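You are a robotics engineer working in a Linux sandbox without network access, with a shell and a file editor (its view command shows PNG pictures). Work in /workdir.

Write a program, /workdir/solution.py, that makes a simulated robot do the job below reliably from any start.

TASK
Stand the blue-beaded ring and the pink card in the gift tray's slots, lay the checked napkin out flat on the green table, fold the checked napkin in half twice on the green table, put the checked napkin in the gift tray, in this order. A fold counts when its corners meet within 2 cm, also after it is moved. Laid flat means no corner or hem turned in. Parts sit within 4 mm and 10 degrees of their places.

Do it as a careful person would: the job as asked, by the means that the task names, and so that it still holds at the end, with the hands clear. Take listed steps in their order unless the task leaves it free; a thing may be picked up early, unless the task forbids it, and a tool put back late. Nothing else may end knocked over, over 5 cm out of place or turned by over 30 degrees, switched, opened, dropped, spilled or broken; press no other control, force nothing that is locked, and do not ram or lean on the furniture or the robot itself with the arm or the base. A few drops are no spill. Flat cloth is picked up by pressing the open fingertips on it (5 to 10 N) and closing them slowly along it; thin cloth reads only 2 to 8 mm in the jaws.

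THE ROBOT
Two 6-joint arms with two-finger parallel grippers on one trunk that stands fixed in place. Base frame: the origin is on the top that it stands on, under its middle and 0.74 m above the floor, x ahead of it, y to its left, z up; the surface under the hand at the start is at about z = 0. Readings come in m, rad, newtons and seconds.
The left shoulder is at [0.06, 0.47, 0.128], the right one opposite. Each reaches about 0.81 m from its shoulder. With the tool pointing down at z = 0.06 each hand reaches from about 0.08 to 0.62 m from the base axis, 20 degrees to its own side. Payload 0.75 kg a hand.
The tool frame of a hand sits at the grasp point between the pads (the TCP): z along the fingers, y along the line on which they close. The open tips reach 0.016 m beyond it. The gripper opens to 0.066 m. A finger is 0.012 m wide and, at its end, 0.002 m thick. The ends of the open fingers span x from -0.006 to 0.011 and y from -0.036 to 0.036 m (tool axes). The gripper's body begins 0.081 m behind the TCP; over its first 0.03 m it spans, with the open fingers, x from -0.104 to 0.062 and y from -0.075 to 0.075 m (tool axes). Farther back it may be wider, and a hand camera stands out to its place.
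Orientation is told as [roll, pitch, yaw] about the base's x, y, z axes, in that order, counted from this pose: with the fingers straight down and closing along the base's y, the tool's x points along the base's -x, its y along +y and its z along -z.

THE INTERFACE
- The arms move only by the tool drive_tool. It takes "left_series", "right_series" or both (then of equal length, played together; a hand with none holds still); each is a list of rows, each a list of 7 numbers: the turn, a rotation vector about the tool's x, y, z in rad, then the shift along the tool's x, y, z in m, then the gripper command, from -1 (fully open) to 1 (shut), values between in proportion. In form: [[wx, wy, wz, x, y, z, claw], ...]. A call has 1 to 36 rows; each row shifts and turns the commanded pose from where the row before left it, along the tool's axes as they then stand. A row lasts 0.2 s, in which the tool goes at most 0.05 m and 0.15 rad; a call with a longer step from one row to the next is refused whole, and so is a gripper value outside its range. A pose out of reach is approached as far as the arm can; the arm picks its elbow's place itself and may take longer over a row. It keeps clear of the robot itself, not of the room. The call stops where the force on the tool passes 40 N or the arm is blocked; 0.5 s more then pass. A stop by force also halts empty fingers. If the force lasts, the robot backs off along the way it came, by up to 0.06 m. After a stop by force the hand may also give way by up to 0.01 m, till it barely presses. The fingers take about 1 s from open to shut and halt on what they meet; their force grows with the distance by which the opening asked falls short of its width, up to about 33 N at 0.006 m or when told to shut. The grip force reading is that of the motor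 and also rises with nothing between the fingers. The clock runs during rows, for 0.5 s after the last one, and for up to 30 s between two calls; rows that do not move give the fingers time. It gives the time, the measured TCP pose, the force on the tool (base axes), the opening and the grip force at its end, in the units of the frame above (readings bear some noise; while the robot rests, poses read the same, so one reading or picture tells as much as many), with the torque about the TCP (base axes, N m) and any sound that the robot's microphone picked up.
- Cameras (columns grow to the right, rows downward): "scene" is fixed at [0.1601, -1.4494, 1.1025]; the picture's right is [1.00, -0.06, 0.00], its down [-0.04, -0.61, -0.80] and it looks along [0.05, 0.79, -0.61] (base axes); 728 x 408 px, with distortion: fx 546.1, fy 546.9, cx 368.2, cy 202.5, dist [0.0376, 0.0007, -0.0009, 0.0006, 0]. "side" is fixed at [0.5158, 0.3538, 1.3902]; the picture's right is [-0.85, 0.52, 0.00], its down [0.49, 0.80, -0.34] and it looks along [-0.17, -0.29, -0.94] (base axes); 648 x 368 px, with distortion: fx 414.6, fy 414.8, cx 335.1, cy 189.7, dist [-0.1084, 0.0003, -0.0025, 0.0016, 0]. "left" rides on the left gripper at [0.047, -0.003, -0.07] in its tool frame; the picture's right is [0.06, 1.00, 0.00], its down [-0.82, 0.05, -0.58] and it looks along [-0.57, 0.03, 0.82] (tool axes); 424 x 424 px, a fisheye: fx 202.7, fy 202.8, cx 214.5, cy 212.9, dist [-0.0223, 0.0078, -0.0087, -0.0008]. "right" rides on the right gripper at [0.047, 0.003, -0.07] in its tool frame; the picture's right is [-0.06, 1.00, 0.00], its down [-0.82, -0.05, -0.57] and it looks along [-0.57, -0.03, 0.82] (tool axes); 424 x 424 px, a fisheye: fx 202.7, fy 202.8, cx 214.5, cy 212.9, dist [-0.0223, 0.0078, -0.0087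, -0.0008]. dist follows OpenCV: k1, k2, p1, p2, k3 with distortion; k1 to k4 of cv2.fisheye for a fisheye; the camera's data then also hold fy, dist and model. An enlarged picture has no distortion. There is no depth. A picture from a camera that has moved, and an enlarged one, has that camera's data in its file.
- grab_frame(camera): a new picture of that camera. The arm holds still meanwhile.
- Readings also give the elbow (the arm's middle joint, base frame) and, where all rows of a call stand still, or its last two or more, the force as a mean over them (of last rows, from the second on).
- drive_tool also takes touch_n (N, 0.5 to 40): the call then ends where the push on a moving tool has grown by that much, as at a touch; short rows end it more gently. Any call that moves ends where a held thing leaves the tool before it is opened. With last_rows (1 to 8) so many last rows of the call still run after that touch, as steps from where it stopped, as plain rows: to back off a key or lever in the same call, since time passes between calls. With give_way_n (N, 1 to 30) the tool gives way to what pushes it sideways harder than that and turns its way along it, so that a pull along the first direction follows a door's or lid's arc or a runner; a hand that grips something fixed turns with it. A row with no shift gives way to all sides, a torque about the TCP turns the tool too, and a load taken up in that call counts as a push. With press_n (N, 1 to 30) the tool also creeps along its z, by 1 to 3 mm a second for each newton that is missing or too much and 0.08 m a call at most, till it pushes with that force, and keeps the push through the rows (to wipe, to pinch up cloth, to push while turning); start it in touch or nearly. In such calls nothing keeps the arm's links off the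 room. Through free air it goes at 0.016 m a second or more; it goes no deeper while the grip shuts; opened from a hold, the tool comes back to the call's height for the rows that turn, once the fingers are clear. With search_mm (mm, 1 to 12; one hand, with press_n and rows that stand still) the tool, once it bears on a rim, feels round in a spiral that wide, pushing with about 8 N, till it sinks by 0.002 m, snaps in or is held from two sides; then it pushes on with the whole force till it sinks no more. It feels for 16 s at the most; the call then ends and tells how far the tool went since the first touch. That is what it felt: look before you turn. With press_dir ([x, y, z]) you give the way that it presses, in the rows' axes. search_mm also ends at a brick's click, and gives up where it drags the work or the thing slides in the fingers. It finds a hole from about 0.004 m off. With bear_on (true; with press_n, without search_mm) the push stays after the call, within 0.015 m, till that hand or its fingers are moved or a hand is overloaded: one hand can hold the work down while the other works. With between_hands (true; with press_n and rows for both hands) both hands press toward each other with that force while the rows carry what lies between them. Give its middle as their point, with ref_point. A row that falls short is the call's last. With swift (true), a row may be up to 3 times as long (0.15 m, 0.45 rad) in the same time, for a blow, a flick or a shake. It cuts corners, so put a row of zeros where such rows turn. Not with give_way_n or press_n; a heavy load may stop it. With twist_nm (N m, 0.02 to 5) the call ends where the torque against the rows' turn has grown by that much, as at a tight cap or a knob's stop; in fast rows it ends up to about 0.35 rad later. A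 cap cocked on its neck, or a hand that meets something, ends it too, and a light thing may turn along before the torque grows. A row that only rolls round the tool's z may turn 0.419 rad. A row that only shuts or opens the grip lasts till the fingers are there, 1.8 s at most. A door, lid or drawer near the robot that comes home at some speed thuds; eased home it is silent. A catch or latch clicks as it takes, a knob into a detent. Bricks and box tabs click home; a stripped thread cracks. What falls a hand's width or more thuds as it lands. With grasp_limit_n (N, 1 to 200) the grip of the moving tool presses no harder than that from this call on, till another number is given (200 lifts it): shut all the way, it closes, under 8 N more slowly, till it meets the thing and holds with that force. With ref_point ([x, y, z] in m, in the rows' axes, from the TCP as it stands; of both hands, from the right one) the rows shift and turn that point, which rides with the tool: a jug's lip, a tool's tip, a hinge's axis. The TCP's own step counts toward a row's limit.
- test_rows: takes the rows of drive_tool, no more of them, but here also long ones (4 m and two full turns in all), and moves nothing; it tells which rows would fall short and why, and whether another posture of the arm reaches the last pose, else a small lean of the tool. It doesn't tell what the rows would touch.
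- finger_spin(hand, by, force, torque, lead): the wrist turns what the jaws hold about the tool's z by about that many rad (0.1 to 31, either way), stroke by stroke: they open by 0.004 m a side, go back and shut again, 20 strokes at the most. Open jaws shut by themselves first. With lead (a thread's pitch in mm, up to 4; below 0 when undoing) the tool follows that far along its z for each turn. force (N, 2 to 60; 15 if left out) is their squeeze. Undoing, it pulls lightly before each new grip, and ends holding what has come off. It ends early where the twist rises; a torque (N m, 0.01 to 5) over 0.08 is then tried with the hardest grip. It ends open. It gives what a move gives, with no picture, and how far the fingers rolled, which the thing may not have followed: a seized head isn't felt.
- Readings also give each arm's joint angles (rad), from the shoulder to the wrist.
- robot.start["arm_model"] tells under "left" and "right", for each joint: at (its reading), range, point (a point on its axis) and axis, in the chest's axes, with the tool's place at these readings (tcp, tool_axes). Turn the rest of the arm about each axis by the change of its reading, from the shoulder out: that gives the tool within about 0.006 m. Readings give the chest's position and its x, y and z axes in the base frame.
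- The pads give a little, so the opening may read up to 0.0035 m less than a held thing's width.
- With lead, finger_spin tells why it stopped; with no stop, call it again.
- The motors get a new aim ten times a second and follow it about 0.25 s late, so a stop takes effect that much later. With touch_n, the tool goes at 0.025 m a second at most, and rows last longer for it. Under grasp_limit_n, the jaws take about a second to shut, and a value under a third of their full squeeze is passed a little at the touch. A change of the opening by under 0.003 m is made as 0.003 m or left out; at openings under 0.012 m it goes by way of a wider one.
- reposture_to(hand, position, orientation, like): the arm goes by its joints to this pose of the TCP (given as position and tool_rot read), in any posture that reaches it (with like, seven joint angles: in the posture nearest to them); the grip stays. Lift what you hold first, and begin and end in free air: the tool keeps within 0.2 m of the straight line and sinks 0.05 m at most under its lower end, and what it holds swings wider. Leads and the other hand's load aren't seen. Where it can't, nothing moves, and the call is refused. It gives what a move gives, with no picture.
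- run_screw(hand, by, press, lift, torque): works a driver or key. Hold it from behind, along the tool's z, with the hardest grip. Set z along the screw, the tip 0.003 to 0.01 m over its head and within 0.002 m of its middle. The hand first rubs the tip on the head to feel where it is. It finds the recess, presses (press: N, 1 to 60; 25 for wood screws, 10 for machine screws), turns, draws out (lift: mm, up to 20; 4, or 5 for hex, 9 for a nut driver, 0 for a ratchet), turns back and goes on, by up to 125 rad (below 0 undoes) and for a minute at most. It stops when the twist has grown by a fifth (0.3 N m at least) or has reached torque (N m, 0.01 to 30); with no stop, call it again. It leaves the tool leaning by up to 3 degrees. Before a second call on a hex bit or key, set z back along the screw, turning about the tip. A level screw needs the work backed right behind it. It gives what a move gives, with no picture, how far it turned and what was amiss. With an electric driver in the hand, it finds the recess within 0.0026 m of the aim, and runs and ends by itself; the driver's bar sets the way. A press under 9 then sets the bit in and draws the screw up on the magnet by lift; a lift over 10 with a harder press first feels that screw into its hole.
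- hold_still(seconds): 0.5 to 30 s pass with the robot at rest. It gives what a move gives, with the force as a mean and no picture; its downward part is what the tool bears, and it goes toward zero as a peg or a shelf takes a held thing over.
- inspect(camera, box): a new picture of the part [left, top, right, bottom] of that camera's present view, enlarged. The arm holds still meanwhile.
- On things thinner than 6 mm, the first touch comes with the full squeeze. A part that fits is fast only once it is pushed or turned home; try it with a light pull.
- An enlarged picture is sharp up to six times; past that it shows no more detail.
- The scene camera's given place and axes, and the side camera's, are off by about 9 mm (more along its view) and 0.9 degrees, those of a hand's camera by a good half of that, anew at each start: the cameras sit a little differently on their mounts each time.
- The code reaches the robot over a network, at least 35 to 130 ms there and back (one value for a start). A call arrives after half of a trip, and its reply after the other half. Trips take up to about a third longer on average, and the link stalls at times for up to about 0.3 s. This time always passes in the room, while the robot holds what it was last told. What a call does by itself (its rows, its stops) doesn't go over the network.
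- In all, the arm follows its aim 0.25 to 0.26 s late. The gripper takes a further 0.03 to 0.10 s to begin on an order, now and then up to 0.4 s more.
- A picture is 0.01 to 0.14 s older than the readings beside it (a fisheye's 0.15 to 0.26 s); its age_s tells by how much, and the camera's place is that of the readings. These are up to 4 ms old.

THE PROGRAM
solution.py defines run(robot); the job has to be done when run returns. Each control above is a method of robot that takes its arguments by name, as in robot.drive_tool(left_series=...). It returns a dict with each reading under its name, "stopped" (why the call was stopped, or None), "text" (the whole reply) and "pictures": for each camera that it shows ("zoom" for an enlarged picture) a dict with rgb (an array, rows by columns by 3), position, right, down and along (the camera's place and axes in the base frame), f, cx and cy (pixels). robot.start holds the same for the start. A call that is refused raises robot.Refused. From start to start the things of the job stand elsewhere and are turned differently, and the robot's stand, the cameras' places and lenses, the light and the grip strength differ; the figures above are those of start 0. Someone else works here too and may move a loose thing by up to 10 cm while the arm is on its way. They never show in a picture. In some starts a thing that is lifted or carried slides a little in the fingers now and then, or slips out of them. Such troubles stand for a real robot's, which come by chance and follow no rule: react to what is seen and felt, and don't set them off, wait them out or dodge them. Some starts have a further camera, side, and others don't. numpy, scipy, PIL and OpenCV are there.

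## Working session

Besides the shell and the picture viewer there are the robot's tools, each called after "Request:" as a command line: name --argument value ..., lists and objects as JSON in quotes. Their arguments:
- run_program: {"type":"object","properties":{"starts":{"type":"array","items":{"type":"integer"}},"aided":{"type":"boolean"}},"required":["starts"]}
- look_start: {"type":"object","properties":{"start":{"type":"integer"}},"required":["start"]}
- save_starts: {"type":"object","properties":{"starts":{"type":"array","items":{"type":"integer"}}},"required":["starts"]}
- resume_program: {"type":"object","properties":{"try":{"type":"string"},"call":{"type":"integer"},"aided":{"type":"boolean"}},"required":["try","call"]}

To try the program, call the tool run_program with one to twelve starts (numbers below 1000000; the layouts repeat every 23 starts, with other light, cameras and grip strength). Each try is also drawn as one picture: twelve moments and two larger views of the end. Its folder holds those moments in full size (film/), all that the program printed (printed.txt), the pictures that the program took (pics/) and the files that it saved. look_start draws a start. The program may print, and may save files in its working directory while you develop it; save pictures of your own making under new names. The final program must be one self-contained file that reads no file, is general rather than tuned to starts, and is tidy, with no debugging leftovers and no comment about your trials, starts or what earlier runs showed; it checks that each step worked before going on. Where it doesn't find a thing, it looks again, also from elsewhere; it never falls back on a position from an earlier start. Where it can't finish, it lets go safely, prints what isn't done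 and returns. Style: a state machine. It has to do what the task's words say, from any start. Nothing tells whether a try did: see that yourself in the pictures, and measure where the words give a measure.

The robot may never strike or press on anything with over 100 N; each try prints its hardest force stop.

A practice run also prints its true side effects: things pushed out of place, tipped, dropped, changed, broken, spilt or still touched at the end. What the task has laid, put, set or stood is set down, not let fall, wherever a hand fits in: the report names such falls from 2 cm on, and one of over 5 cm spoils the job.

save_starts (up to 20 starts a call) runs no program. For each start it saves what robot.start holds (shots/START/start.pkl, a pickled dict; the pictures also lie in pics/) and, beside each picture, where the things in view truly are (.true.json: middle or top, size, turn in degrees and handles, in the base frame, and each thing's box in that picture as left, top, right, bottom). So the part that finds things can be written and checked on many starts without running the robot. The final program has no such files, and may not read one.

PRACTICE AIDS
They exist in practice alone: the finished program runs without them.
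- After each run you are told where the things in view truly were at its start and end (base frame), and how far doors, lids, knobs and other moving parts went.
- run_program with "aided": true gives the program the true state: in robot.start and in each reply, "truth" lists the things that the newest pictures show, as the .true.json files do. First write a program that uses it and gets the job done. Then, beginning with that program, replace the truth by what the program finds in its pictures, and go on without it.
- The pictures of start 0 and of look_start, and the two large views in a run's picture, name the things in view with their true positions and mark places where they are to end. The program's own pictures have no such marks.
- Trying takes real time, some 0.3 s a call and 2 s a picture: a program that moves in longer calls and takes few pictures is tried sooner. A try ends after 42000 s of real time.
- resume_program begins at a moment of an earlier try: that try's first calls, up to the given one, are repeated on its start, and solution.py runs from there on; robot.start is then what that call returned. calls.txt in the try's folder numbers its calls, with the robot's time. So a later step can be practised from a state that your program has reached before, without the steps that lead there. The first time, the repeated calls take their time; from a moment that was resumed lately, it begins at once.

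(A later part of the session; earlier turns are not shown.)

```bash
cd /workdir; cat src/a_head.py src/b_arm.py src/e_body.py
```

```text
"""Pack the gift tray: ring and card into their slots, napkin spread, folded twice and laid in.

Lengths are in metres and angles in radians, all in the base frame unless a name says otherwise.
A hand's pose has the tool's axes and lies between the fingertips.
"""
import itertools
from collections import Counter, namedtuple

import cv2
import numpy as np
from scipy import ndimage
from scipy.optimize import least_squares
from scipy.spatial.transform import Rotation

X, Y, Z = np.eye(3)
OPEN = 0.066                                # widest opening of the jaws
TIP = np.array([0.0035, 0.0, 0.016])        # middle of the fingertips, in the tool frame
DOWN = np.diag([-1.0, 1.0, -1.0])           # tool axes with the fingers straight down


HOOK = [lambda *a, **k: None]  # dev
LOG = lambda *a, **k: HOOK[0](*a, **k)  # dev


class Trouble(Exception):
    """A step did not work out."""


class Unseen(Trouble):
    """A thing is not in the pictures."""


class NoWay(Trouble):
    """A move was not made, for lack of reach or room."""


class Stopped(Trouble):
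    """The robot ended a move early."""


class Lost(Stopped):
    """What a hand held has left it."""


# ---------------------------------------------------------------------------- geometry

Pose = namedtuple("Pose", "p R")


def norm(v):
    return np.linalg.norm(v, axis=-1)


def unit(v):
    v = np.asarray(v, float)
    return v / np.maximum(norm(v), 1e-12)[..., None]


def rot(w):
    return cv2.Rodrigues(np.asarray(w, float))[0]


def rotvec(R):
    return Rotation.from_matrix(R).as_rotvec()


def nearest_rotation(M):
    u, _, v = np.linalg.svd(M)
    return u @ v


def wrap(angle, period=2 * np.pi):
    return (angle + period / 2) % period - period / 2


def heading(angle):
    return np.array([np.cos(angle), np.sin(angle), 0.0])


def bearing(v):
    return np.arctan2(v[1], v[0])


def at_height(p, z):
    return np.array([p[0], p[1], z], float)


def attitude(yaw, lean=0.0, toward=None):
    """Tool axes turned by yaw about the vertical, the fingers leaning toward a bearing."""
    toward = yaw if toward is None else toward
    return rot(lean * heading(toward - np.pi / 2)) @ rot(yaw * Z) @ DOWN


def yaw_of(R):
    """The yaw that attitude() takes to give these axes."""
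    M = R @ DOWN
    return np.arctan2(M[1, 0] - M[0, 1], M[0, 0] + M[1, 1])


def compose(a, b):
    """Pose b, told in a's axes, in the frame that a is told in."""
    return Pose(a.p + a.R @ b.p, a.R @ b.R)


def inverse(a):
    return Pose(-a.R.T @ a.p, a.R.T)


def shifted(pose, by):
    return Pose(pose.p + by, pose.R)


def backed(pose, by):
    """A hand's pose, drawn back along its fingers."""
    return shifted(pose, -by * pose.R[:, 2])


def blend(a, b, t):
    return Pose(a.p + (b.p - a.p) * t, rot(rotvec(b.R @ a.R.T) * t) @ a.R)


def outside(beyond):
    """Distance from a solid, given how far a point lies beyond its faces."""
    return norm(np.maximum(beyond, 0)) + np.minimum(beyond.max(-1), 0)


def drum_distance(centre, size, points):
    """Distance from an upright drum of some radius and height."""
    return outside(np.stack([norm((points - centre)[..., :2]), points[..., 2]], -1) - size)


def rectangle(centre, yaw, size, z):
    """Corners, counter-clockwise, of a level rectangle whose first side runs along yaw."""
    signs = np.array([[-1, -1], [1, -1], [1, 1], [-1, 1]]) * np.asarray(size) / 2
    return at_height(centre, z) + signs @ [heading(yaw), heading(yaw + np.pi / 2)]
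from a_head import *

# ---------------------------------------------------------------------------- arms


class Arm:
    """One arm: its kinematics, the errors of its readings, and what it was last told."""

    JOINTS = [0, 1, 3, 4, 5, 6]
    # Spread of the errors: joint zeros, place and tilt of the base, place and turn of the camera.
    SPREAD = np.array([0.03] * 6 + [0.003] * 3 + [0.003] * 2 + [0.006] * 3 + [0.007] * 3)
    STIFFNESS = np.array([200.0, 400.0, 190.0, 50.0, 50.0, 20.0])       # of the joints, N m per rad
    # Balls that enclose the gripper's body and camera: x, y, z from the fingertips, and radius.
    HAND = np.array([[0.045, 0.0, -0.09, 0.025], [-0.09, 0.0, -0.112, 0.022], [-0.045, 0.0, -0.125, 0.035],
                     [0.0, 0.055, -0.12, 0.03], [0.0, -0.055, -0.12, 0.03], [0.0, 0.0, -0.14, 0.045]])
    FINGER = np.array([[-0.005, 0.016, -0.068, 0.026], [-0.003, 0.011, -0.04, 0.018], [-0.001, 0.005, -0.015, 0.011]])
    SOLID = 16                                                          # so many balls come before the fingers'
    NO_BALLS = np.zeros((0, 4))
    # The robot keeps these balls of the hand out of a drum of this radius and height round the arm's base.
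    ENVELOPE = np.array([[x, side * y, z, radius] for side in (1, -1) for x, y, z, radius in (
        (-0.006, 0.034, -0.054, 0.023), (-0.067, 0.028, -0.117, 0.022), (0.029, 0.038, -0.102, 0.024))])
    DRUM = np.array([0.117, 0.083])

    def __init__(self, start, name):
        self.name = name
        self.side = 1 if name == "left" else -1
        model = start["arm_model"][name]
        chest, axes = np.array(start["chest position"]), np.array(start["chest axes"])
        self.zero = np.array(model["at"])[self.JOINTS]
        self.limits = np.array(model["range"])[self.JOINTS]
        self.points = np.array(model["point"])[self.JOINTS] @ axes + chest
        self.axes = unit(np.array(model["axis"])[self.JOINTS] @ axes)
        R = nearest_rotation((np.array(model["tool_axes"]) @ axes).T)
        self.tool = Pose(np.array(model["tcp"]) @ axes + chest + R @ TIP, R)
        self.shoulder = self.points[1]
        self.errors = np.zeros(len(self.SPREAD))
        self.read(start)
        self.mount = compose(inverse(self.reading), camera_pose(start["pictures"][name]))
        self.bias, self.push = np.zeros(6), np.zeros(3)
        self.berth = 0.008                  # that the hand gives the drum
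        self.cargo = None                   # the rigid thing in the hand
        self.width = OPEN if self.gap > OPEN - 0.003 else self.gap
        self.take_reading_as_command()

    def read(self, reply):
        R = Rotation.from_euler("xyz", reply[self.name + "_tool_rot"]).as_matrix() @ DOWN
        self.reading = Pose(reply[self.name + "_position"] + R @ TIP, R)
        self.q = self.joints_of(self.reading, np.array(reply[self.name + "_joint angles"])[self.JOINTS])
        self.gap = reply[self.name + "_grip_width"]
        self.force = np.array(reply.get(self.name + "_mean force", reply[self.name + "_force"]))

    def take_reading_as_command(self):
        self.command, self.goal, self.way = self.reading, self.q, np.zeros(6)

    def chain(self, q):
        """Tool pose, and a point and the direction of each joint's axis, at these joint angles."""
        R, t = np.eye(3), np.zeros(3)
        points, axes = np.empty((6, 3)), np.empty((6, 3))
        for j in range(6):
            points[j], axes[j] = R @ self.points[j] + t, R @ self.axes[j]
            R = R @ rot(self.axes[j] * (q[j] - self.zero[j]))
            t = points[j] - R @ self.points[j]
        return Pose(R @ self.tool.p + t, R @ self.tool.R), points, axes

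    def invert(self, pose, seed):
        """Joint angles next to the seed that come nearest to a pose, and by how much they miss it."""
        q = np.array(seed, float)
        for _ in range(25):
            (p, R), points, axes = self.chain(q)
            miss = np.r_[pose.p - p, 0.2 * rotvec(pose.R @ R.T)]
            if norm(miss) < 1e-6:
                break
            J = np.r_[np.cross(axes, p - points).T, 0.2 * axes.T]
            step = np.linalg.solve(J.T @ J + 1e-6 * np.eye(6), J.T @ miss)
            q += step * min(1.0, 0.5 / np.abs(step).max())
        return q, norm(miss)

    def joints_of(self, reading, seed):
        q, miss = self.invert(reading, seed)
        return q if miss < 1e-4 and np.abs(q - seed).max() < 0.005 else np.array(seed)

    def pose_at(self, q, errors=None):
        """Where the tool truly is when the joints read q."""
        e = self.errors if errors is None else errors
        p, R = self.chain(q + e[:6])[0]
        tilt = rot([e[9], e[10], 0.0])
        return Pose(self.shoulder + tilt @ (p - self.shoulder) + e[6:9], tilt @ R)

    def mount_with(self, errors):
        return Pose(self.mount.p + errors[11:14], rot(errors[14:17]) @ self.mount.R)

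    def camera_at(self, q, errors=None):
        e = self.errors if errors is None else errors
        return compose(self.pose_at(q, e), self.mount_with(e))

    @property
    def parked(self):
        """Joint angles at which the arm is out of the other one's way."""
        return self.solve(self.upright(np.array([0.34, 0.44 * self.side, 0.24]), -0.5 * self.side))

    @property
    def load(self):
        """Balls round the cargo."""
        return self.cargo.balls if self.cargo else self.NO_BALLS

    @property
    def pose(self):
        return self.pose_at(self.q)

    @property
    def aim(self):
        return self.pose_at(self.goal)

    def balls(self, q):
        """Centres and radii of balls that enclose the arm, its fingers and its load."""
        (p, R), points, axes = self.chain(q + self.errors[:6])
        shoulder, elbow, wrist = points[[1, 2, 4]]
        knee = elbow + 0.06 * np.sign(self.axes[1] @ np.cross(self.tool.p - self.shoulder, Z)) * unit(
            np.cross(axes[1], elbow - shoulder))
        finger = self.FINGER + [0, self.width / 2, 0, 0]
        hand = np.r_[self.HAND, finger, finger * [1, -1, 1, 1], self.load]
        centres = np.r_[np.linspace(shoulder, knee, 5)[1:], np.linspace(elbow, wrist, 6), p + hand[:, :3] @ R.T]
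        return centres, np.r_[[0.045] * 10, hand[:, 3]]

    def posture_for(self, pose):
        """A first guess of the joint angles: elbow up, forearm unrolled, wrist bent down."""
        out = pose.p - 0.216 * pose.R[:, 2] - self.shoulder
        sense = self.axes[0, 2]
        q = np.array([sense * bearing(out), 0.0, 1.5, 0.0, 1.5, 0.0])
        R = self.chain(q)[0].R
        swing = np.cross(R[:, 2], pose.R[:, 2])
        R = rot(unit(swing) * np.arctan2(norm(swing), R[:, 2] @ pose.R[:, 2])) @ R
        q[5] = np.sign(self.axes[5] @ self.tool.R[:, 2]) * rotvec(R.T @ pose.R)[2]
        return q

    def solve(self, pose, seed=None):
        """The joint readings at which the tool truly has this pose, or None if it can't."""
        e = self.errors
        untilt = rot([-e[9], -e[10], 0.0])
        ideal = Pose(self.shoulder + untilt @ (pose.p - self.shoulder - e[6:9]), untilt @ pose.R)
        q, miss = self.invert(ideal, self.posture_for(ideal) if seed is None else seed + e[:6])
        q -= e[:6]
        if seed is None:
            q[5] = wrap(q[5])
        return q if miss < 1e-4 and self.margin(q) > 0 else None

    def upright(self, tip, yaw, least=0.0):
        """The pose at a point that leans outward no more than the arm needs to reach it."""
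        upper, fore, hand = norm(np.diff([self.shoulder, self.points[2], self.points[4], self.tool.p], axis=0))
        out, leans = tip - self.shoulder, np.arange(least, 1.75, 0.02)
        far, high = norm(out[:2]) - hand * np.sin(leans), out[2] + hand * np.cos(leans)
        span = np.hypot(far, high)
        dip = np.arccos(np.clip((span ** 2 + fore ** 2 - upper ** 2) / (2 * span * fore), -1, 1))
        bend = np.pi / 2 - leans + np.arctan2(high, far) - dip
        strain = np.maximum(span - upper - fore + 0.036, 0) * 30 + np.maximum(bend - self.limits[4, 1] + 0.2, 0)
        return Pose(np.asarray(tip, float), attitude(yaw, leans[np.argmin(strain + 0.3 * leans)], bearing(out)))

    def margin(self, q):
        """How far a posture is from the joints' ends, a straight elbow, a straight wrist and the arm's base."""
        ends = min((q - self.limits[:, 0]).min(), (self.limits[:, 1] - q).min()) - 0.05
        p, R = self.chain(q)[0]
        base = drum_distance(self.shoulder, self.DRUM, p + self.ENVELOPE[:, :3] @ R.T) - self.ENVELOPE[:, 3]
        return min(ends, q[2] - 0.4, q[4] - 0.2, 20 * (base.min() - self.berth))

    def lead(self, q):
        """By how much the joints' command has to lead them against sag and friction, and to push."""
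        (p, _), points, axes = self.chain(q)
        reach = norm((points[4] - self.shoulder)[:2])
        sag = np.array([0.0, -0.05 * reach, -0.0045, 0.0, -0.0015, 0.0])
        friction = np.array([0.0033, 0.009 + 0.018 * reach, 0.006, 0.0025, 0.003, 0.005])
        return self.bias + sag + self.way * friction + np.cross(axes, p - points) @ self.push / self.STIFFNESS

    def learn(self):
        """At rest in free air: take up a part of what the joints that moved fell short of their goal."""
        short = 0.6 * np.clip(self.goal - self.q, -0.02, 0.02) * (np.abs(self.way) == 1)
        self.bias, self.goal = self.bias + short, self.goal - short

    def order(self, q, width):
        """The pose to command next, so that the joints go to q, and the gripper's value for this width."""
        self.way = np.clip(self.way + (q - self.goal) / 0.001, -1, 1)
        self.goal, self.width = q, width
        self.command = self.chain(q + self.lead(q))[0]
        return self.command, np.clip(1 - 2 * width / OPEN, -1, 1)


def drive_row(old, new, claw):
    shift, turn = compose(inverse(old), new)
    return [float(v) for v in np.r_[rotvec(turn), shift + TIP - turn @ TIP, claw]]


def rows_between(a, b, step, turn):
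    """How many rows it takes from one pose to another."""
    return int(max(1, np.ceil(norm(b.p - a.p) / step), np.ceil(norm(rotvec(b.R @ a.R.T)) / turn)))


def camera_pose(data):
    axes = np.array([data["right"], data["down"], data["along"]], float)
    return Pose(np.array(data["position"], float), nearest_rotation(axes.T))
from d_calib import *

# ---------------------------------------------------------------------------- motion

ROW_SHIFT, ROW_TURN, ROWS = 0.038, 0.125, 36    # longest row that is planned, and rows in a call
CEILING = 0.075                                 # hands that travel keep above this
ARM_BASE = np.array([0.1, 0.08])                # radius and height of the room that an arm's base takes

Box = namedtuple("Box", "centre yaw size top")
Choice = namedtuple("Choice", "cost pose q")


def box_distance(box, points):
    local = (points - at_height(box.centre, 0)) @ rot(box.yaw * Z)
    return outside(np.abs(local) - [box.size[0] / 2, box.size[1] / 2, box.top])


class Room:
    """What the arms have to keep clear of. Walls may rise from the table's far and left edges."""

    def __init__(self, shoulders):
        self.shoulders = shoulders
        self.table = np.array([0.0, 0.72, 0.57, 0.07, 0.6])
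        self.frames, self.homes = {}, {}    # of the loose things: where they are, and where they were first grasped
        self.boxes = {"mast": Box(-0.02 * X, 0.0, (0.09, 0.045), 1.0),
                      "mast's foot": Box(np.zeros(3), 0.0, (0.1, 0.1), 0.1)}

    def distance(self, points, skip=()):
        """How far points are from the walls and the things on the table."""
        gaps = [self.table[1 + k] - 0.005 - points @ heading(self.table[0] + k * np.pi / 2) for k in (0, 1)]
        gaps += [drum_distance(shoulder, ARM_BASE, points) for shoulder in self.shoulders]
        return np.min(gaps + [box_distance(box, points) for name, box in self.boxes.items() if name not in skip], axis=0)

    def on_table(self, points):
        """How far points are inside the table's edges."""
        return np.min([self.table[1 + k] - points @ heading(self.table[0] + k * np.pi / 2) for k in range(4)], axis=0)

    def clearance(self, balls, floor=0.0, skip=()):
        """Least gap of an arm's balls to the room; its fingers may touch the table, but no raised floor."""
        centres, radii = balls
        above = (centres[:, 2] - radii - floor)[:None if floor else Arm.SOLID]
        return min((self.distance(centres, skip) - radii).min(), above.min())


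def gap_between(balls, others):
    return (norm(balls[0][:, None] - others[0]) - balls[1][:, None] - others[1]).min()


class Body:
    """Moves both arms by poses that the hands truly are to have, and takes pictures."""

    def __init__(self, robot):
        self.robot = robot
        self.left, self.right = self.arms = [Arm(robot.start, name) for name in ("left", "right")]
        self.room = Room([arm.shoulder for arm in self.arms])
        self.greens = {}

    def other(self, arm):
        return self.right if arm is self.left else self.left

    def note(self, reply):
        for arm in self.arms:
            arm.read(reply)
        return reply

    def synchronise(self, arm):
        """Make the arm's commanded pose known, by sending it to where it is."""
        p, R = arm.reading
        turn = Rotation.from_matrix(R @ DOWN).as_euler("xyz")
        arm.take_reading_as_command()
        self.note(self.robot.reposture_to(hand=arm.name, position=(p - R @ TIP).tolist(),
                                          orientation=turn.tolist(), like=np.insert(arm.q, 2, 0.0).tolist()))

    def clearance(self, postures, floor=0.0, skip=()):
        """Least gap of the arms at these joint angles to the room and to the other arm."""
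        balls = {arm: arm.balls(postures.get(arm, arm.goal)) for arm in self.arms}
        gaps = [self.room.clearance(balls[arm], floor, skip) for arm in postures]
        return min(gaps if "arms" in skip else gaps + [gap_between(*balls.values()) - 0.01])

    def ranked(self, arm, poses, costs=None, skip=()):
        """Those poses that the arm has reach and room for, with their cost and joint angles, easiest first."""
        choices = []
        for pose, cost in zip(poses, np.zeros(len(poses)) if costs is None else costs):
            q = arm.solve(pose)
            room = -1 if q is None else self.room.clearance(arm.balls(q), skip=skip)
            if room > 0.003:
                cost += (np.exp(-room / 0.015) + np.exp(-arm.margin(q) / 0.15) + 0.5 * (1 + pose.R[2, 2])
                         + 0.05 * norm(q - arm.goal) + 0.03 * q[5] ** 2)
                choices.append(Choice(cost, pose, q))
        return sorted(choices, key=lambda choice: choice.cost)

    def play(self, tracks, free=True, **options):
        """Run tracks, each a list of joint angles and openings; a short one waits at its end."""
        series = {arm: [] for arm in tracks}
        for i in range(max(len(track) for track in tracks.values())):
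            steps = {arm: (arm.command, *arm.order(*track[min(i, len(track) - 1)])) for arm, track in tracks.items()}
            parts = max(rows_between(old, new, 0.047, 0.145) for old, new, _ in steps.values())
            for arm, (old, new, claw) in steps.items():
                poses = [blend(old, new, k / parts) for k in range(parts + 1)]
                series[arm] += [drive_row(a, b, claw) for a, b in zip(poses, poses[1:])]
        for first in range(0, max(map(len, series.values())), ROWS):
            reply = self.note(self.robot.drive_tool(
                **{arm.name + "_series": rows[first:first + ROWS] for arm, rows in series.items()}, **options))
            if reply["stopped"] or "approached as far as" in reply["text"]:
                for arm in tracks:
                    arm.push = np.zeros(3)
                    arm.berth += 0.005 * ("the robot's body" in reply["text"])
                    self.synchronise(arm)
                why = reply["stopped"] or "a row fell short"
                raise Lost(why) if "left the tool" in why else Stopped(why)
        for arm in tracks if free else ():
            arm.learn()

    def plan(self, paths, starts, step=ROW_SHIFT, skip=()):
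        """Joint angles, row by row, that take the hands in straight lines through equally long lists of poses."""
        corners = {arm: [arm.pose_at(starts[arm])] + list(path) for arm, path in paths.items()}
        least = min(0.0, self.clearance(starts, skip=skip) - 0.002)
        rows = [starts]
        for k in range(min(map(len, paths.values()))):
            count = max(rows_between(*corner[k:k + 2], step, ROW_TURN) for corner in corners.values())
            for t in np.arange(1, count + 1) / count:
                poses = {arm: blend(*corner[k:k + 2], t) for arm, corner in corners.items()}
                rows.append({arm: arm.solve(pose, rows[-1][arm]) for arm, pose in poses.items()})
                if any(q is None for q in rows[-1].values()) or self.clearance(rows[-1], skip=skip) < least:
                    raise NoWay(f"no way through {[pose.p.round(2).tolist() for pose in poses.values()]}")
        return {arm: [row[arm] for row in rows[1:]] for arm in paths}

    def run(self, plans, widths=None, rest=0, **options):
        self.play({arm: [(q, (widths or {}).get(arm, arm.width)) for q in plan + plan[-1:] * rest]
                   for arm, plan in plans.items()}, **options)

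    def follow(self, paths, step=ROW_SHIFT, skip=(), **options):
        self.run(self.plan(paths, {arm: arm.goal for arm in paths}, step, skip), **options)

    def move(self, poses, **options):
        self.follow({arm: [pose] for arm, pose in poses.items()}, **options)

    def swing(self, stops):
        """Joint angles, row by row, that pass through these postures with each joint at an even pace."""
        rows = []
        for a, b in zip(stops, stops[1:]):
            ways = [[arm.pose_at(q) for q in np.linspace(a[arm], b[arm], 7)] for arm in a]
            pace = max(max(norm(v.p - u.p) / ROW_SHIFT, norm(rotvec(v.R @ u.R.T)) / ROW_TURN)
                       for way in ways for u, v in zip(way, way[1:]))
            count = max(1, int(np.ceil(6 * pace)))
            rows += [{arm: a[arm] + (b[arm] - a[arm]) * (i + 1) / count for arm in a} for i in range(count)]
        return rows

    def detours(self, starts, ends):
        """Lists of postures to pass through, the simplest first."""
        def raised(postures, by):
            found = {arm: arm.solve(arm.upright(pose.p + by * Z, yaw_of(pose.R)), q)
                     for arm, q in postures.items() for pose in [arm.pose_at(q)]}
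            return {arm: postures[arm] if q is None else q for arm, q in found.items()}

        yield []
        for by in (0.06, 0.15):
            first, last = raised(starts, by), raised(ends, by)
            yield from ([first], [last], [first, last])
            for arm in starts if len(starts) > 1 else ():
                yield [first, {**first, arm: last[arm]}, last]
        aside = {arm: np.r_[arm.parked[:5], (starts[arm][5] + ends[arm][5]) / 2] for arm in starts}
        for arm in starts:
            yield [first, {**first, arm: aside[arm]}, {**last, arm: aside[arm]}, last]
        yield [first, aside, last]
        rng = np.random.default_rng(0)
        for _ in range(60):
            via = {arm: (first[arm] + last[arm]) / 2 + rng.normal(0, 0.35, 6) * [1, 1, 1, 0.5, 1, 1] for arm in starts}
            if all(arm.margin(q) > 0 for arm, q in via.items()):
                yield from ([via], [first, via, last])

    def travel(self, postures, widths=None, rest=1, skip=()):
        """Take the arms to these joint angles by a way that is well clear of everything."""
        starts = {arm: arm.goal for arm in postures}
        at_start, at_end = (self.clearance(stop, CEILING, skip) - 0.003 for stop in (starts, postures))
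        for vias in self.detours(starts, postures):
            rows = self.swing([starts, *vias, postures])
            if all(self.clearance(row, CEILING, skip) > min(0.02, at_start + 0.003 * i,
                                                            at_end + 0.003 * (len(rows) - 1 - i))
                   for i, row in enumerate(rows)):
                return self.run({arm: [row[arm] for row in rows] for arm in postures}, widths, rest)
        raise NoWay("no free way for the arms")

    def alone(self, arm, q):
        """Postures for this arm at q, with the other one out of the way."""
        return {arm: q, self.other(arm): self.other(arm).parked}

    def settle(self, poses, tolerance=0.001, tries=3, skip=()):
        """Move in free air, and correct till the fingertips are within a tolerance."""
        for _ in range(tries):
            poses = {arm: pose for arm, pose in poses.items() if norm(arm.pose.p - pose.p) > tolerance}
            if poses:
                self.move(poses, rest=1, skip=skip)

    def bear_down(self, arms, force):
        """From just above, lower the fingertips till they sink no more, and press with this force."""
        for arm in arms:
            arm.push = -force * Z
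        for _ in range(10):
            heights = {arm: arm.pose.p[2] for arm in arms}
            self.play({arm: [(arm.goal, arm.width)] * 2 for arm in arms}, free=False)
            arms = [arm for arm in arms if heights[arm] - arm.pose.p[2] > 0.0008]
            if not arms:
                return
            for arm in arms:
                sunk = shifted(arm.chain(arm.goal)[0], (arm.pose.p[2] - heights[arm]) * Z)
                arm.goal = arm.invert(sunk, arm.goal)[0]
        raise Trouble("the fingertips found nothing to bear on")

    def grip(self, widths, pace=None, **options):
        """Set the openings; with a pace, by about so much in each row."""
        count = 1 if pace is None else max(1, int(max(abs(w - arm.width) for arm, w in widths.items()) / pace))
        self.play({arm: [(arm.goal + 0.0003 * ((count - 1 - i) % 2), arm.width + (w - arm.width) * (i + 1) / count)
                         for i in range(count)] for arm, w in widths.items()}, free=False, **options)

    def look(self, arm):
        data = self.robot.grab_frame(camera=arm.name)["pictures"][arm.name]
        return Picture(arm, data, self.greens.get(arm))

    def zoom(self, arm, point, radius):
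        """An enlarged picture of a ball around a point."""
        view = View(self.robot.start["pictures"][arm.name], arm.camera_at(arm.q))
        half = view.focal[0] * np.arctan2(radius, norm(point - view.p))
        box = np.clip(view.project(point) + [[-half], [half]], 0, 2 * view.centre.min())
        data = self.robot.inspect(camera=arm.name, box=[int(v) for v in box.ravel()])["pictures"]["zoom"]
        return Picture(arm, data, self.greens.get(arm))


# Tips' x, y (toward the arm's own side) and z, the tool's yaw (inward) and lean, and the lean's bearing.
SURVEY = {"left": [(0.38, 0.33, 0.24, 0.3, 0.0, 0.3), (0.33, 0.34, 0.18, -0.9, 0.0, 0.0),
                   (0.36, 0.25, 0.16, 0.9, -0.3, 0.9), (0.30, 0.22, 0.20, 2.3, -0.1, 0.9),
                   (0.24, 0.12, 0.17, 2.6, 0.2, 2.0), (0.33, 0.00, 0.20, 1.5, 0.35, 1.2),
                   (0.42, -0.08, 0.15, 1.3, 0.75, 1.0), (0.27, -0.12, 0.16, 1.0, 0.7, 1.2)],
          "right": [(0.36, 0.16, 0.22, 0.9, 0.3, 0.9), (0.27, 0.14, 0.17, 2.4, 0.0, 0.9),
                    (0.26, 0.36, 0.24, 0.0, -0.2, 0.5), (0.38, 0.30, 0.14, -0.7, 0.0, 0.0),
                    (0.31, 0.32, 0.17, 0.9, -0.35, 0.6), (0.45, 0.36, 0.19, 0.1, -0.1, 0.3),
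                    (0.33, 0.42, 0.20, -1.4, 0.2, -0.8), (0.42, 0.42, 0.13, 2.0, 0.3, 1.5)]}


def survey(body, higher):
    """Pictures of the table from a round of postures, raised by so much."""
    pictures = []
    for stop in zip(*(SURVEY[arm.name] for arm in body.arms)):
        postures = {}
        for arm, (x, y, z, yaw, lean, toward) in zip(body.arms, stop):
            postures[arm] = arm.solve(Pose(np.array([x, arm.side * y, z + higher]),
                                           attitude(-arm.side * yaw, lean, -arm.side * toward)))
        body.travel(postures, widths=dict.fromkeys(body.arms, OPEN))
        pictures += [body.look(arm) for arm in body.arms]
    return pictures
```

```bash
cd /workdir; cat src/i_job.py src/f_map.py
```

```text
from h_parts import *

# ---------------------------------------------------------------------------- the job

BENCH_SIDE = np.array([0.19, 0.26, 0.0])        # round here the things are looked for first

# A state may be entered so often; after a trouble in it the job goes on in the fallback state.
State = namedtuple("State", "visits fallback")
STATES = {"survey": State(3, "survey"),
          "ring": State(14, "ring"),
          "card": State(10, "card"),
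          "stand_back": State(5, "stand_back"),
          "clear_table": State(4, "clear_table"),
          "inspect_napkin": State(70, "inspect_napkin"),
          "flatten": State(45, "inspect_napkin"),
          "first_fold": State(10, "inspect_napkin"),
          "second_fold": State(8, "inspect_napkin"),
          "stow_napkin": State(6, "inspect_napkin"),
          "block_back": State(5, "block_back")}
STEPS = ["stand the ring in its slot", "stand the card in its slot", "lay the napkin out flat",
         "fold the napkin twice", "put the napkin in the tray"]


class Job:
    """The job as a state machine. Each state is a method that does a step and returns the next state."""

    def __init__(self, robot):
        self.body = Body(robot)
        self.room, self.left, self.right = self.body.room, self.body.left, self.body.right
        self.visits = Counter()
        self.done = 0               # of the STEPS
        self.unsure = set()         # things to look for anew before they are handled
        self.tray = None            # its x, y and yaw
        self.napkin = BENCH         # where it was last seen or laid
        self.top = None             # its last view
        self.folds = 0              # begun since it last lay flat
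        self.used = []              # places of the last pinches

    def run(self, state="survey"):
        while state and self.visits[state] < STATES[state].visits:
            self.visits[state] += 1
            LOG('state', state)
            try:
                state = getattr(self, state)()
            except (Trouble, self.body.robot.Refused) as trouble:
                print(f"{state}: {trouble}")
                LOG('trouble', trouble)
                self.recover(trouble)
                state = STATES[state].fallback
        self.finish()

    # ------------------------------------------------------------------------ states

    def survey(self):
        """Calibrate the arms and their cameras on the table and the tray, and find the things."""
        body, room = self.body, self.room
        for arm in body.arms:
            body.synchronise(arm)
        pictures = survey(body, 0.02 * (self.visits["survey"] - 1))
        tray = guess_tray(pictures)
        if tray is None:
            raise Trouble("the tray is not in view")
        table, tray, miss = calibrate(body.arms, pictures, tray)
        LOG('calibrated', table, tray, miss)
        if miss > 0.6:
            raise Trouble("the pictures don't agree")
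        room.table = table
        self.note_tray(tray)
        body.greens = {arm: np.median([p.green for p in pictures if p.arm is arm], axis=0) for arm in body.arms}
        pictures = [picture for picture in pictures if picture.arm is self.left]
        for name in ("ring", "full stand", "block"):
            frame = spot(room, name, pictures, BENCH_SIDE, 0.5)
            if frame is None:
                find(body, name, BENCH_SIDE)
            else:
                note_place(room, name, frame)
        room.boxes.pop("napkin", None)
        heap = TopView(pictures, room, 0.02)
        centre, size, degrees = cv2.minAreaRect(heap.outline[:, :2].astype(np.float32))
        self.napkin = heap.middle
        room.boxes["napkin"] = Box(at_height(centre, 0), np.radians(degrees), size, 0.08)
        return "ring"

    def ring(self):
        """One move of the ring: onto its foot, to the right hand, or into its slot."""
        body, slot = self.body, self.slot("ring")
        frame, places = self.locate("ring"), hand_over_places(self.room, "ring")
        if has_fallen(frame):
            arms = sorted(body.arms, key=lambda arm: norm(frame.p - arm.shoulder))
            if not any(bring(body, arm, "fallen ring", places) for arm in arms):
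                raise Trouble("the fallen ring is out of reach")
            return "ring"
        slot = None if self.is_far(frame) else slot_in(body, self.right, "ring", slot)
        if slot is None:
            if not any(bring(body, self.left, name, places) for name in ("ring", "cornered ring")):
                raise Trouble("the ring is out of reach")
            return "ring"
        seen = measure(body, self.right, "ring", shifted(slot, SLOT_FLOOR * Z), LOOSE)
        if seen is None:
            raise Trouble("the ring is not in its slot")
        note_place(self.room, "ring", seen)
        if not is_seated(seen, slot):
            return "ring"
        self.done = 1
        return "card"

    def card(self):
        """One move of the card: in its stand to the right hand, or from there into its slot."""
        body, slot = self.body, self.slot("card")
        far = self.right.cargo is None and self.is_far(self.locate("card"))
        slot = None if far else slot_in(body, self.right, "card", slot)
        if slot is None:
            if not bring(body, self.left, "full stand", hand_over_places(self.room, "stand")):
                nudge_stand(body, self.left)
            return "card"
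        seen = card_in_slot(body, self.right, slot)
        if seen is None or not is_seated(seen, slot):
            raise Trouble("the card is not in its slot")
        self.done = 2
        return "stand_back"

    def stand_back(self):
        return "clear_table" if self.put_back("stand") else "stand_back"

    def clear_table(self):
        """Move the ring's block aside if the napkin would sweep over it."""
        self.unsure.add("block")
        frame = self.locate("block")
        if box_distance(WORK, rectangle(frame.p, bearing(frame.R[:, 0]), BLOCK.size, 0.0)).min() < 0.005:
            if not any(bring(self.body, arm, "block", places_aside(self.room, frame)) for arm in self.body.arms):
                raise Trouble("the block is out of reach")
            return "clear_table"
        del self.room.boxes["napkin"]
        return "inspect_napkin"

    def inspect_napkin(self):
        """See how the napkin lies, and go on from there."""
        top = self.top = see_napkin(self.body, self.napkin)
        self.napkin, folds = top.middle, folds_of(top)
        LOG('napkin', top, folds)
        if self.folds == 2 and lies_in(top, self.room.boxes["bed"]):
            self.done = 5
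            return "block_back"
        if folds is None or folds > self.folds or box_distance(WORK, top.outline).max() > 0.1:
            self.done = 2
            return "flatten"
        self.done = 3 + folds // 2
        return ("first_fold", "second_fold", "stow_napkin")[folds]

    def flatten(self):
        """Spread the napkin by the likeliest hem; if none shows, trail it out by a corner."""
        body, top, used = self.body, self.top, self.used
        self.folds = 0
        hems = [hem._replace(merit=hem.merit - 0.3 * sum(staleness(grip.p, used) for grip in hem.grips))
                for hem in (top.hems() if top.area > 0.036 else [])]
        for hem in sorted(hems, key=lambda hem: -hem.merit)[:6]:
            lay = hem.merit > 0.55 and plan_spread(body, hem.grips, top.middle)
            if lay:
                LOG('hem', hem)
                self.used = used[-4:] + [grip.p for grip in hem.grips]
                self.used, self.napkin = spread(body, lay), BENCH
                return "inspect_napkin"
        poses, path = plan_trail(body, top, used)
        LOG('trail', poses)
        self.used = used[-4:] + [pose.p for pose in poses.values()]
        pinch(body, poses)
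        self.napkin = BENCH
        body.follow(path, step=0.033, free=False, skip=["bed"])
        release(body, list(poses))
        self.used = []
        return "inspect_napkin"

    def first_fold(self):
        return self.fold_once(fold_grips(self.top.quad()[0], X, 0.013), np.array([0.24, 0.0, 0.0]), X, 0.03)

    def second_fold(self):
        corners = self.top.quad()[0]
        along = max(np.diff(corners[:3], axis=0), key=norm)
        return self.fold_once(fold_grips(corners, along, 0.018), np.array([0.305, -0.03, 0.0]), Y, 0.012)

    def stow_napkin(self):
        self.note_tray(find_tray(self.body, self.tray))
        bed = self.room.boxes["bed"]
        stow(self.body, self.top.quad()[0], bed)
        self.napkin = bed.centre
        return "inspect_napkin"

    def block_back(self):
        return None if self.put_back("block") else "block_back"

    # ------------------------------------------------------------------------ helpers of the states

    def note_tray(self, tray):
        self.tray = tray
        self.room.boxes.update({name: in_tray(tray, box) for name, box in TRAY_PARTS.items()})

    def slot(self, name):
        if "tray" in self.unsure:
            self.note_tray(find_tray(self.body, self.tray))
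            self.unsure.remove("tray")
        return frame_of(in_tray(self.tray, SLOTTED[name]))

    def locate(self, name):
        """A thing's frame; after a trouble it is looked for anew."""
        place = ITEMS[name].place
        if place in self.unsure:
            find(self.body, name, self.room.frames[place].p)
            self.unsure.remove(place)
        return self.room.frames[place]

    def is_far(self, frame):
        """Whether a thing is better brought nearer than taken by the right hand where it stands."""
        return norm((frame.p - self.right.shoulder)[:2]) > 0.6

    def is_home(self, name):
        home = self.room.homes.get(name)
        off = home and compose(inverse(home), self.room.frames[name])
        return home is None or (norm(off.p) < 0.043 and off.R[0, 0] > 0.94)

    def put_back(self, name):
        """Stand a block where it was first grasped, or as near as a hand gets; tells whether it is seen there."""
        if not self.is_home(name):
            self.locate(name)
            goals = places_near(self.room.homes[name])
            arm = next((arm for arm in self.body.arms if bring(self.body, arm, name, goals)), None)
            seen = arm and measure(self.body, arm, name, self.room.frames[name])
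            if not seen:
                raise Trouble(f"the {name} is not back in its place")
            note_place(self.room, name, seen)
        return self.is_home(name)

    def fold_once(self, grips, edge, back, stroke):
        lay = plan_fold(self.body, grips, self.top.middle, edge, back)
        if lay is None:
            self.folds = -1
            raise NoWay("the napkin can't be folded where it lies")
        self.folds = folds_of(self.top) + 1
        fold(self.body, lay, stroke)
        self.napkin = edge + 0.07 * back
        return "inspect_napkin"

    def attempt(self, action, *arguments):
        """Do something that may fail without further harm; tells whether it worked."""
        try:
            action(*arguments)
            return True
        except (Trouble, self.body.robot.Refused) as trouble:
            LOG('trouble', trouble)
            print(f"while letting go: {trouble}")
            return False

    def recover(self, trouble, keep_card=True):
        """Set down what the hands hold, and raise them. A card is kept, as it can't be picked off the table."""
        body = self.body
        self.unsure |= {"ring", "stand", "block"} | ({"tray"} if "slot" in str(trouble) else set())
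        for arm in body.arms:
            if not isinstance(trouble, (Stopped, NoWay)):
                arm.push = np.zeros(3)
            if arm.cargo and (isinstance(trouble, Lost) or arm.gap < arm.cargo.grasp.width - 0.006):
                name, arm.cargo, frame = arm.cargo.name, None, compose(arm.pose, arm.cargo.held)
                if name != "card":
                    note_place(self.room, name, level(frame, 0.0))
            if arm.cargo and not (keep_card and arm.cargo.name == "card"):
                self.attempt(carry, body, arm, hand_over_places(self.room, arm.cargo.name))
                self.attempt(put_down, body, arm)
        holders = [arm for arm in body.arms if holds_cloth(arm)]
        for arm in body.arms:
            if arm.cargo is None and arm not in holders and arm.pose.p[2] < 0.1:
                self.attempt(body.grip, {arm: max(arm.width, DEEP_BITE)})
                self.attempt(withdraw, body, [arm])
        if holders:
            self.napkin = at_height(holders[0].pose.p, 0)
            self.attempt(lower_cloth, body, holders)
            self.attempt(release, body, holders)

    def finish(self):
        """Let go, put back what was moved aside, clear the hands and tell what is not done."""
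        if self.done < len(STEPS):
            self.recover(Trouble("giving up"), keep_card=False)
            for name in ("stand", "block") if self.done > 1 else ():
                self.attempt(self.put_back, name)
        self.attempt(self.body.travel, {arm: arm.parked for arm in self.body.arms})
        left = STEPS[self.done:] + [f"put the {name} back" for name in ("stand", "block") if not self.is_home(name)]
        print("Not done: " + "; ".join(left) + "." if left else "All done.")


def run(robot):
    Job(robot).run()
from f_things import *

# ---------------------------------------------------------------------------- the napkin, seen from above

SIDE = 0.34                 # of the napkin
BITE = 0.046                # the jaws' opening for a pinch

Corner = namedtuple("Corner", "index p outward angle true")
Grip = namedtuple("Grip", "p across")       # where to pinch, and the bearing along which the jaws close
Hem = namedtuple("Hem", "merit grips")


def checks(image, mask):
    """For each cell a number whose angle is four times that of the checks, and whose size is up to one."""
    def blur(values, width, order=0):
        return ndimage.gaussian_filter(values.astype(np.float32), width, order)

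    image = (image - blur(image * mask, 5) / np.maximum(blur(mask, 5), 1e-3)) * mask
    saddle = blur(image, 2, (0, 2)) - blur(image, 2, (2, 0)) + 2j * blur(image, 2, (1, 1))
    return mask * saddle ** 2 / np.maximum(blur(np.abs(saddle) ** 2, 4), 1e-4)


def fit_line(points):
    """A point on the line through these points, and its direction from the first toward the last."""
    direction = np.linalg.svd(points - points.mean(0), full_matrices=False)[2][0]
    return points.mean(0), direction * np.sign(direction @ (points[-1] - points[0]))


def crossing(first, second):
    (a, u), (b, v) = first, second
    return a + u * np.cross(b - a, v)[2] / np.cross(u, v)[2]


class TopView:
    """The napkin as several pictures show it, laid onto a grid at the height of a level."""

    CELL = 0.002

    def __init__(self, pictures, room, level=0.002, centre=(0.37, 0.02), size=(0.8, 1.25)):
        self.origin = at_height(np.asarray(centre[:2]) - np.asarray(size) / 2, level)
        points = self.points(np.moveaxis(np.indices((np.array(size) / self.CELL).astype(int))[::-1], 0, -1))
        total, cloth, weave = (np.zeros(points.shape[:2], kind) for kind in (float, float, complex))
        bed = box_distance(room.boxes["bed"], points) < 0.005
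        self.rgb = np.zeros(points.shape)  # dev
        for picture in pictures:
            view = picture.view()
            pixels = view.project(points)
            blue, red = sample(picture.blue, pixels), sample(picture.red, pixels)
            free = in_sight(picture, points) & (sample(picture.light, pixels) > 0.25)
            weight = np.minimum(ndimage.distance_transform_edt(free) / 10, 1) ** 2
            weight *= (view.p[2] / norm(points - view.p)) ** 4 / norm(points - view.p) ** 2
            share = np.clip((red + 0.5 * blue) / 0.195, 0, 1) * (blue > red)
            share[bed] = ndimage.binary_closing(blue - red > 0.25, np.ones((9, 9)))[bed]
            total += weight
            cloth += weight * share
            weave += weight * checks(blue - red, ndimage.binary_erosion(free & (share > 0.5)))
            self.rgb += weight[..., None] * np.stack([sample(picture.rgb[..., k], pixels) for k in range(3)], -1)  # dev
        seen = total > 0.02
        total = np.maximum(total, 1e-9)
        self.rgb /= total[..., None]  # dev
        self.share, self.weave = cloth / total, weave / total
        self.bare = ndimage.binary_dilation(seen & (self.share < 0.5), iterations=3) * 1.0
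        cloth = ndimage.binary_opening(seen & (room.distance(points, ["bed"]) > 0) & (self.share >= 0.5))
        found = blobs(ndimage.binary_fill_holes(cloth), 500)
        if not found:
            raise Unseen("the napkin is not in view")
        self.mask = max(found, key=lambda blob: np.abs(self.weave[blob]).sum())
        self.depth = (ndimage.distance_transform_edt(self.mask) - 0.5) * self.CELL
        self.cloth = self.points(pixels_of(self.mask))
        self.area, self.middle = len(self.cloth) * self.CELL ** 2, self.cloth.mean(0)
        self.outline = self.trace()

    def points(self, cells):
        return self.origin + self.CELL * np.concatenate([cells[..., ::-1], 0 * cells[..., :1]], -1)

    def cells(self, points):
        return (np.asarray(points) - self.origin)[..., 1::-1] / self.CELL

    def trace(self):
        """Points round the napkin, a cell apart and counter-clockwise."""
        fine = cv2.resize(ndimage.gaussian_filter(self.mask.astype(np.float32), 0.7), None, fx=3, fy=3) > 0.5
        contour = max(cv2.findContours(fine.astype(np.uint8), cv2.RETR_EXTERNAL, cv2.CHAIN_APPROX_NONE)[0], key=len)
        points = ndimage.gaussian_filter1d(self.points((contour[:, 0] - 1) / 3), 2, axis=0, mode="wrap")
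        along = np.r_[0, np.cumsum(norm(np.diff(points, axis=0)))]
        return np.array([np.interp(np.arange(0, along[-1], self.CELL), along, c) for c in points.T]).T

    def at(self, index):
        return self.outline[np.asarray(index) % len(self.outline)]

    def grain(self, point, radius=0.018):
        """Bearing of the checks round a point, up to quarter turns, and how plain it is."""
        weave = self.weave[self.mask][norm(self.cloth - point) < radius]
        return -np.angle(weave.sum()) / 4, abs(weave.sum()) / max(np.abs(weave).sum(), 1e-9)

    def corners(self, span=13):
        """The outline's convex corners; true ones are square, with both sides along the checks."""
        index = np.arange(len(self.outline))
        back, on = (unit(self.at(index + k * span) - self.at(index + k * 2)) for k in (-1, 1))
        turn = np.arctan2(np.cross(-back, on)[:, 2], (-back * on).sum(1))
        corners = []
        for i in np.flatnonzero((turn > 0.5) & (turn == ndimage.maximum_filter1d(turn, span, mode="wrap"))):
            sides = [fit_line(self.at(i + k * np.arange(3, span + 1))) for k in (-1, 1)]
            p, inward = crossing(*sides), unit(sides[0][1] + sides[1][1])
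            p = p if norm(p - self.at(i)) < 0.008 else self.at(i)
            angle = np.arccos(np.clip(sides[0][1] @ sides[1][1], -1, 1))
            grain, plain = self.grain(p + 0.025 * inward)
            askew = abs(wrap(bearing(inward) + np.pi / 4 - grain, np.pi / 2))
            square = np.exp(-((angle - 1.52) / 0.35) ** 2 - (askew / 0.3) ** 2) * min(1, 0.4 + plain)
            pointed = 0.6 * np.clip((1.3 - angle) / 0.3, 0, 1)
            if sample(self.bare, self.cells(self.at(i + np.arange(-span, span + 1)))).min() > 0.5:
                corners.append(Corner(i, p, -inward, angle, max(square, pointed)))
        return corners

    def has_room(self, grip):
        """Whether both open fingertips would stand on the cloth."""
        tips = [grip.p + a * BITE / 2 * heading(grip.across) + b * 0.006 * heading(grip.across + np.pi / 2)
                for a in (1, -1) for b in (1, -1)]
        return sample(self.depth, self.cells(tips)).min() > 0.003

    def grip_across(self, indices):
        """The first grip across the outline, at one of these places, that has room."""
        for i in indices:
            inward = np.cross(Z, fit_line(self.at(i + np.arange(-4, 13) * np.sign(indices[-1] - indices[0])))[1])
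            inward *= np.sign(indices[-1] - indices[0])
            grip = Grip(self.at(i) + (BITE / 2 + 0.008) * inward, bearing(inward))
            if self.has_room(grip):
                return grip
        return None

    def straight_run(self, corner, sense, corners):
        """The places of the outline from a corner on, for as long as it runs about straight."""
        run = corner.index + sense * np.arange(int(1.06 * SIDE / self.CELL))
        for end in range(20, len(run)):
            points = self.at(run[:end]) - corner.p
            if np.abs(np.cross(unit(points[-1]), points)[:, 2]).max() > 0.008 + 0.04 * norm(points[-1]):
                break
        last = [(k, other) for other in corners for k in range(max(20, end - 20), min(end + 5, len(run)))
                if (run[k] - other.index) % len(self.outline) == 0]
        return (run[:last[0][0] + 1], last[0][1].true) if last else (run[:end - 8], 0.0)

    def hems(self):
        """Straight stretches of the outline to spread the napkin by, the likeliest whole hems first."""
        corners, hems = self.corners(), []
        for corner, sense in itertools.product(corners, (1, -1)):
            run, true = self.straight_run(corner, sense, corners)
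            grips = [self.grip_across(ends[4:len(run) // 2]) for ends in (run, run[::-1])]
            if None in grips or norm(grips[0].p - grips[1].p) < 0.1:
                continue
            a, b = self.at(run[[0, -1]])
            inward = sense * np.cross(Z, unit(b - a))
            grains = [self.grain(p + 0.014 * inward, 0.015)[0] for p in self.at(run[6:-6:8])]
            along = np.mean(np.abs(wrap(np.array(grains) - bearing(b - a), np.pi / 2)) < 0.3)
            short = sum(max(abs((grip.p - end) @ unit(b - a)) - 0.016, 0) for grip, end in zip(grips, (a, b)))
            hems.append(Hem(norm(b - a) / SIDE * (0.4 + along) + 0.5 * (corner.true + true) - 6 * short, grips))
        return sorted(hems, key=lambda hem: -hem.merit)

    def quad(self):
        """The four corners of straight sides fitted to the outline, and how far it strays from them."""
        corners = np.c_[cv2.boxPoints(cv2.minAreaRect(self.outline[:, :2].astype(np.float32))), [self.origin[2]] * 4]
        for _ in range(3):
            along = unit(np.roll(corners, -1, 0) - corners)
            off = np.abs(np.cross(along, self.outline[:, None] - corners)[..., 2])
            inner = norm(self.outline[:, None] - corners).min(1) > 0.012
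            points = [self.outline[inner & (off.argmin(1) == k)] for k in range(4)]
            if min(map(len, points)) < 10:
                return corners, 1.0
            sides = [fit_line(side) for side in points]
            corners = np.array([crossing(sides[k - 1], sides[k]) for k in range(4)])
        return corners, max(off.min(1).max(), 0.7 * norm(self.outline[:, None] - corners).min(0).max())
```

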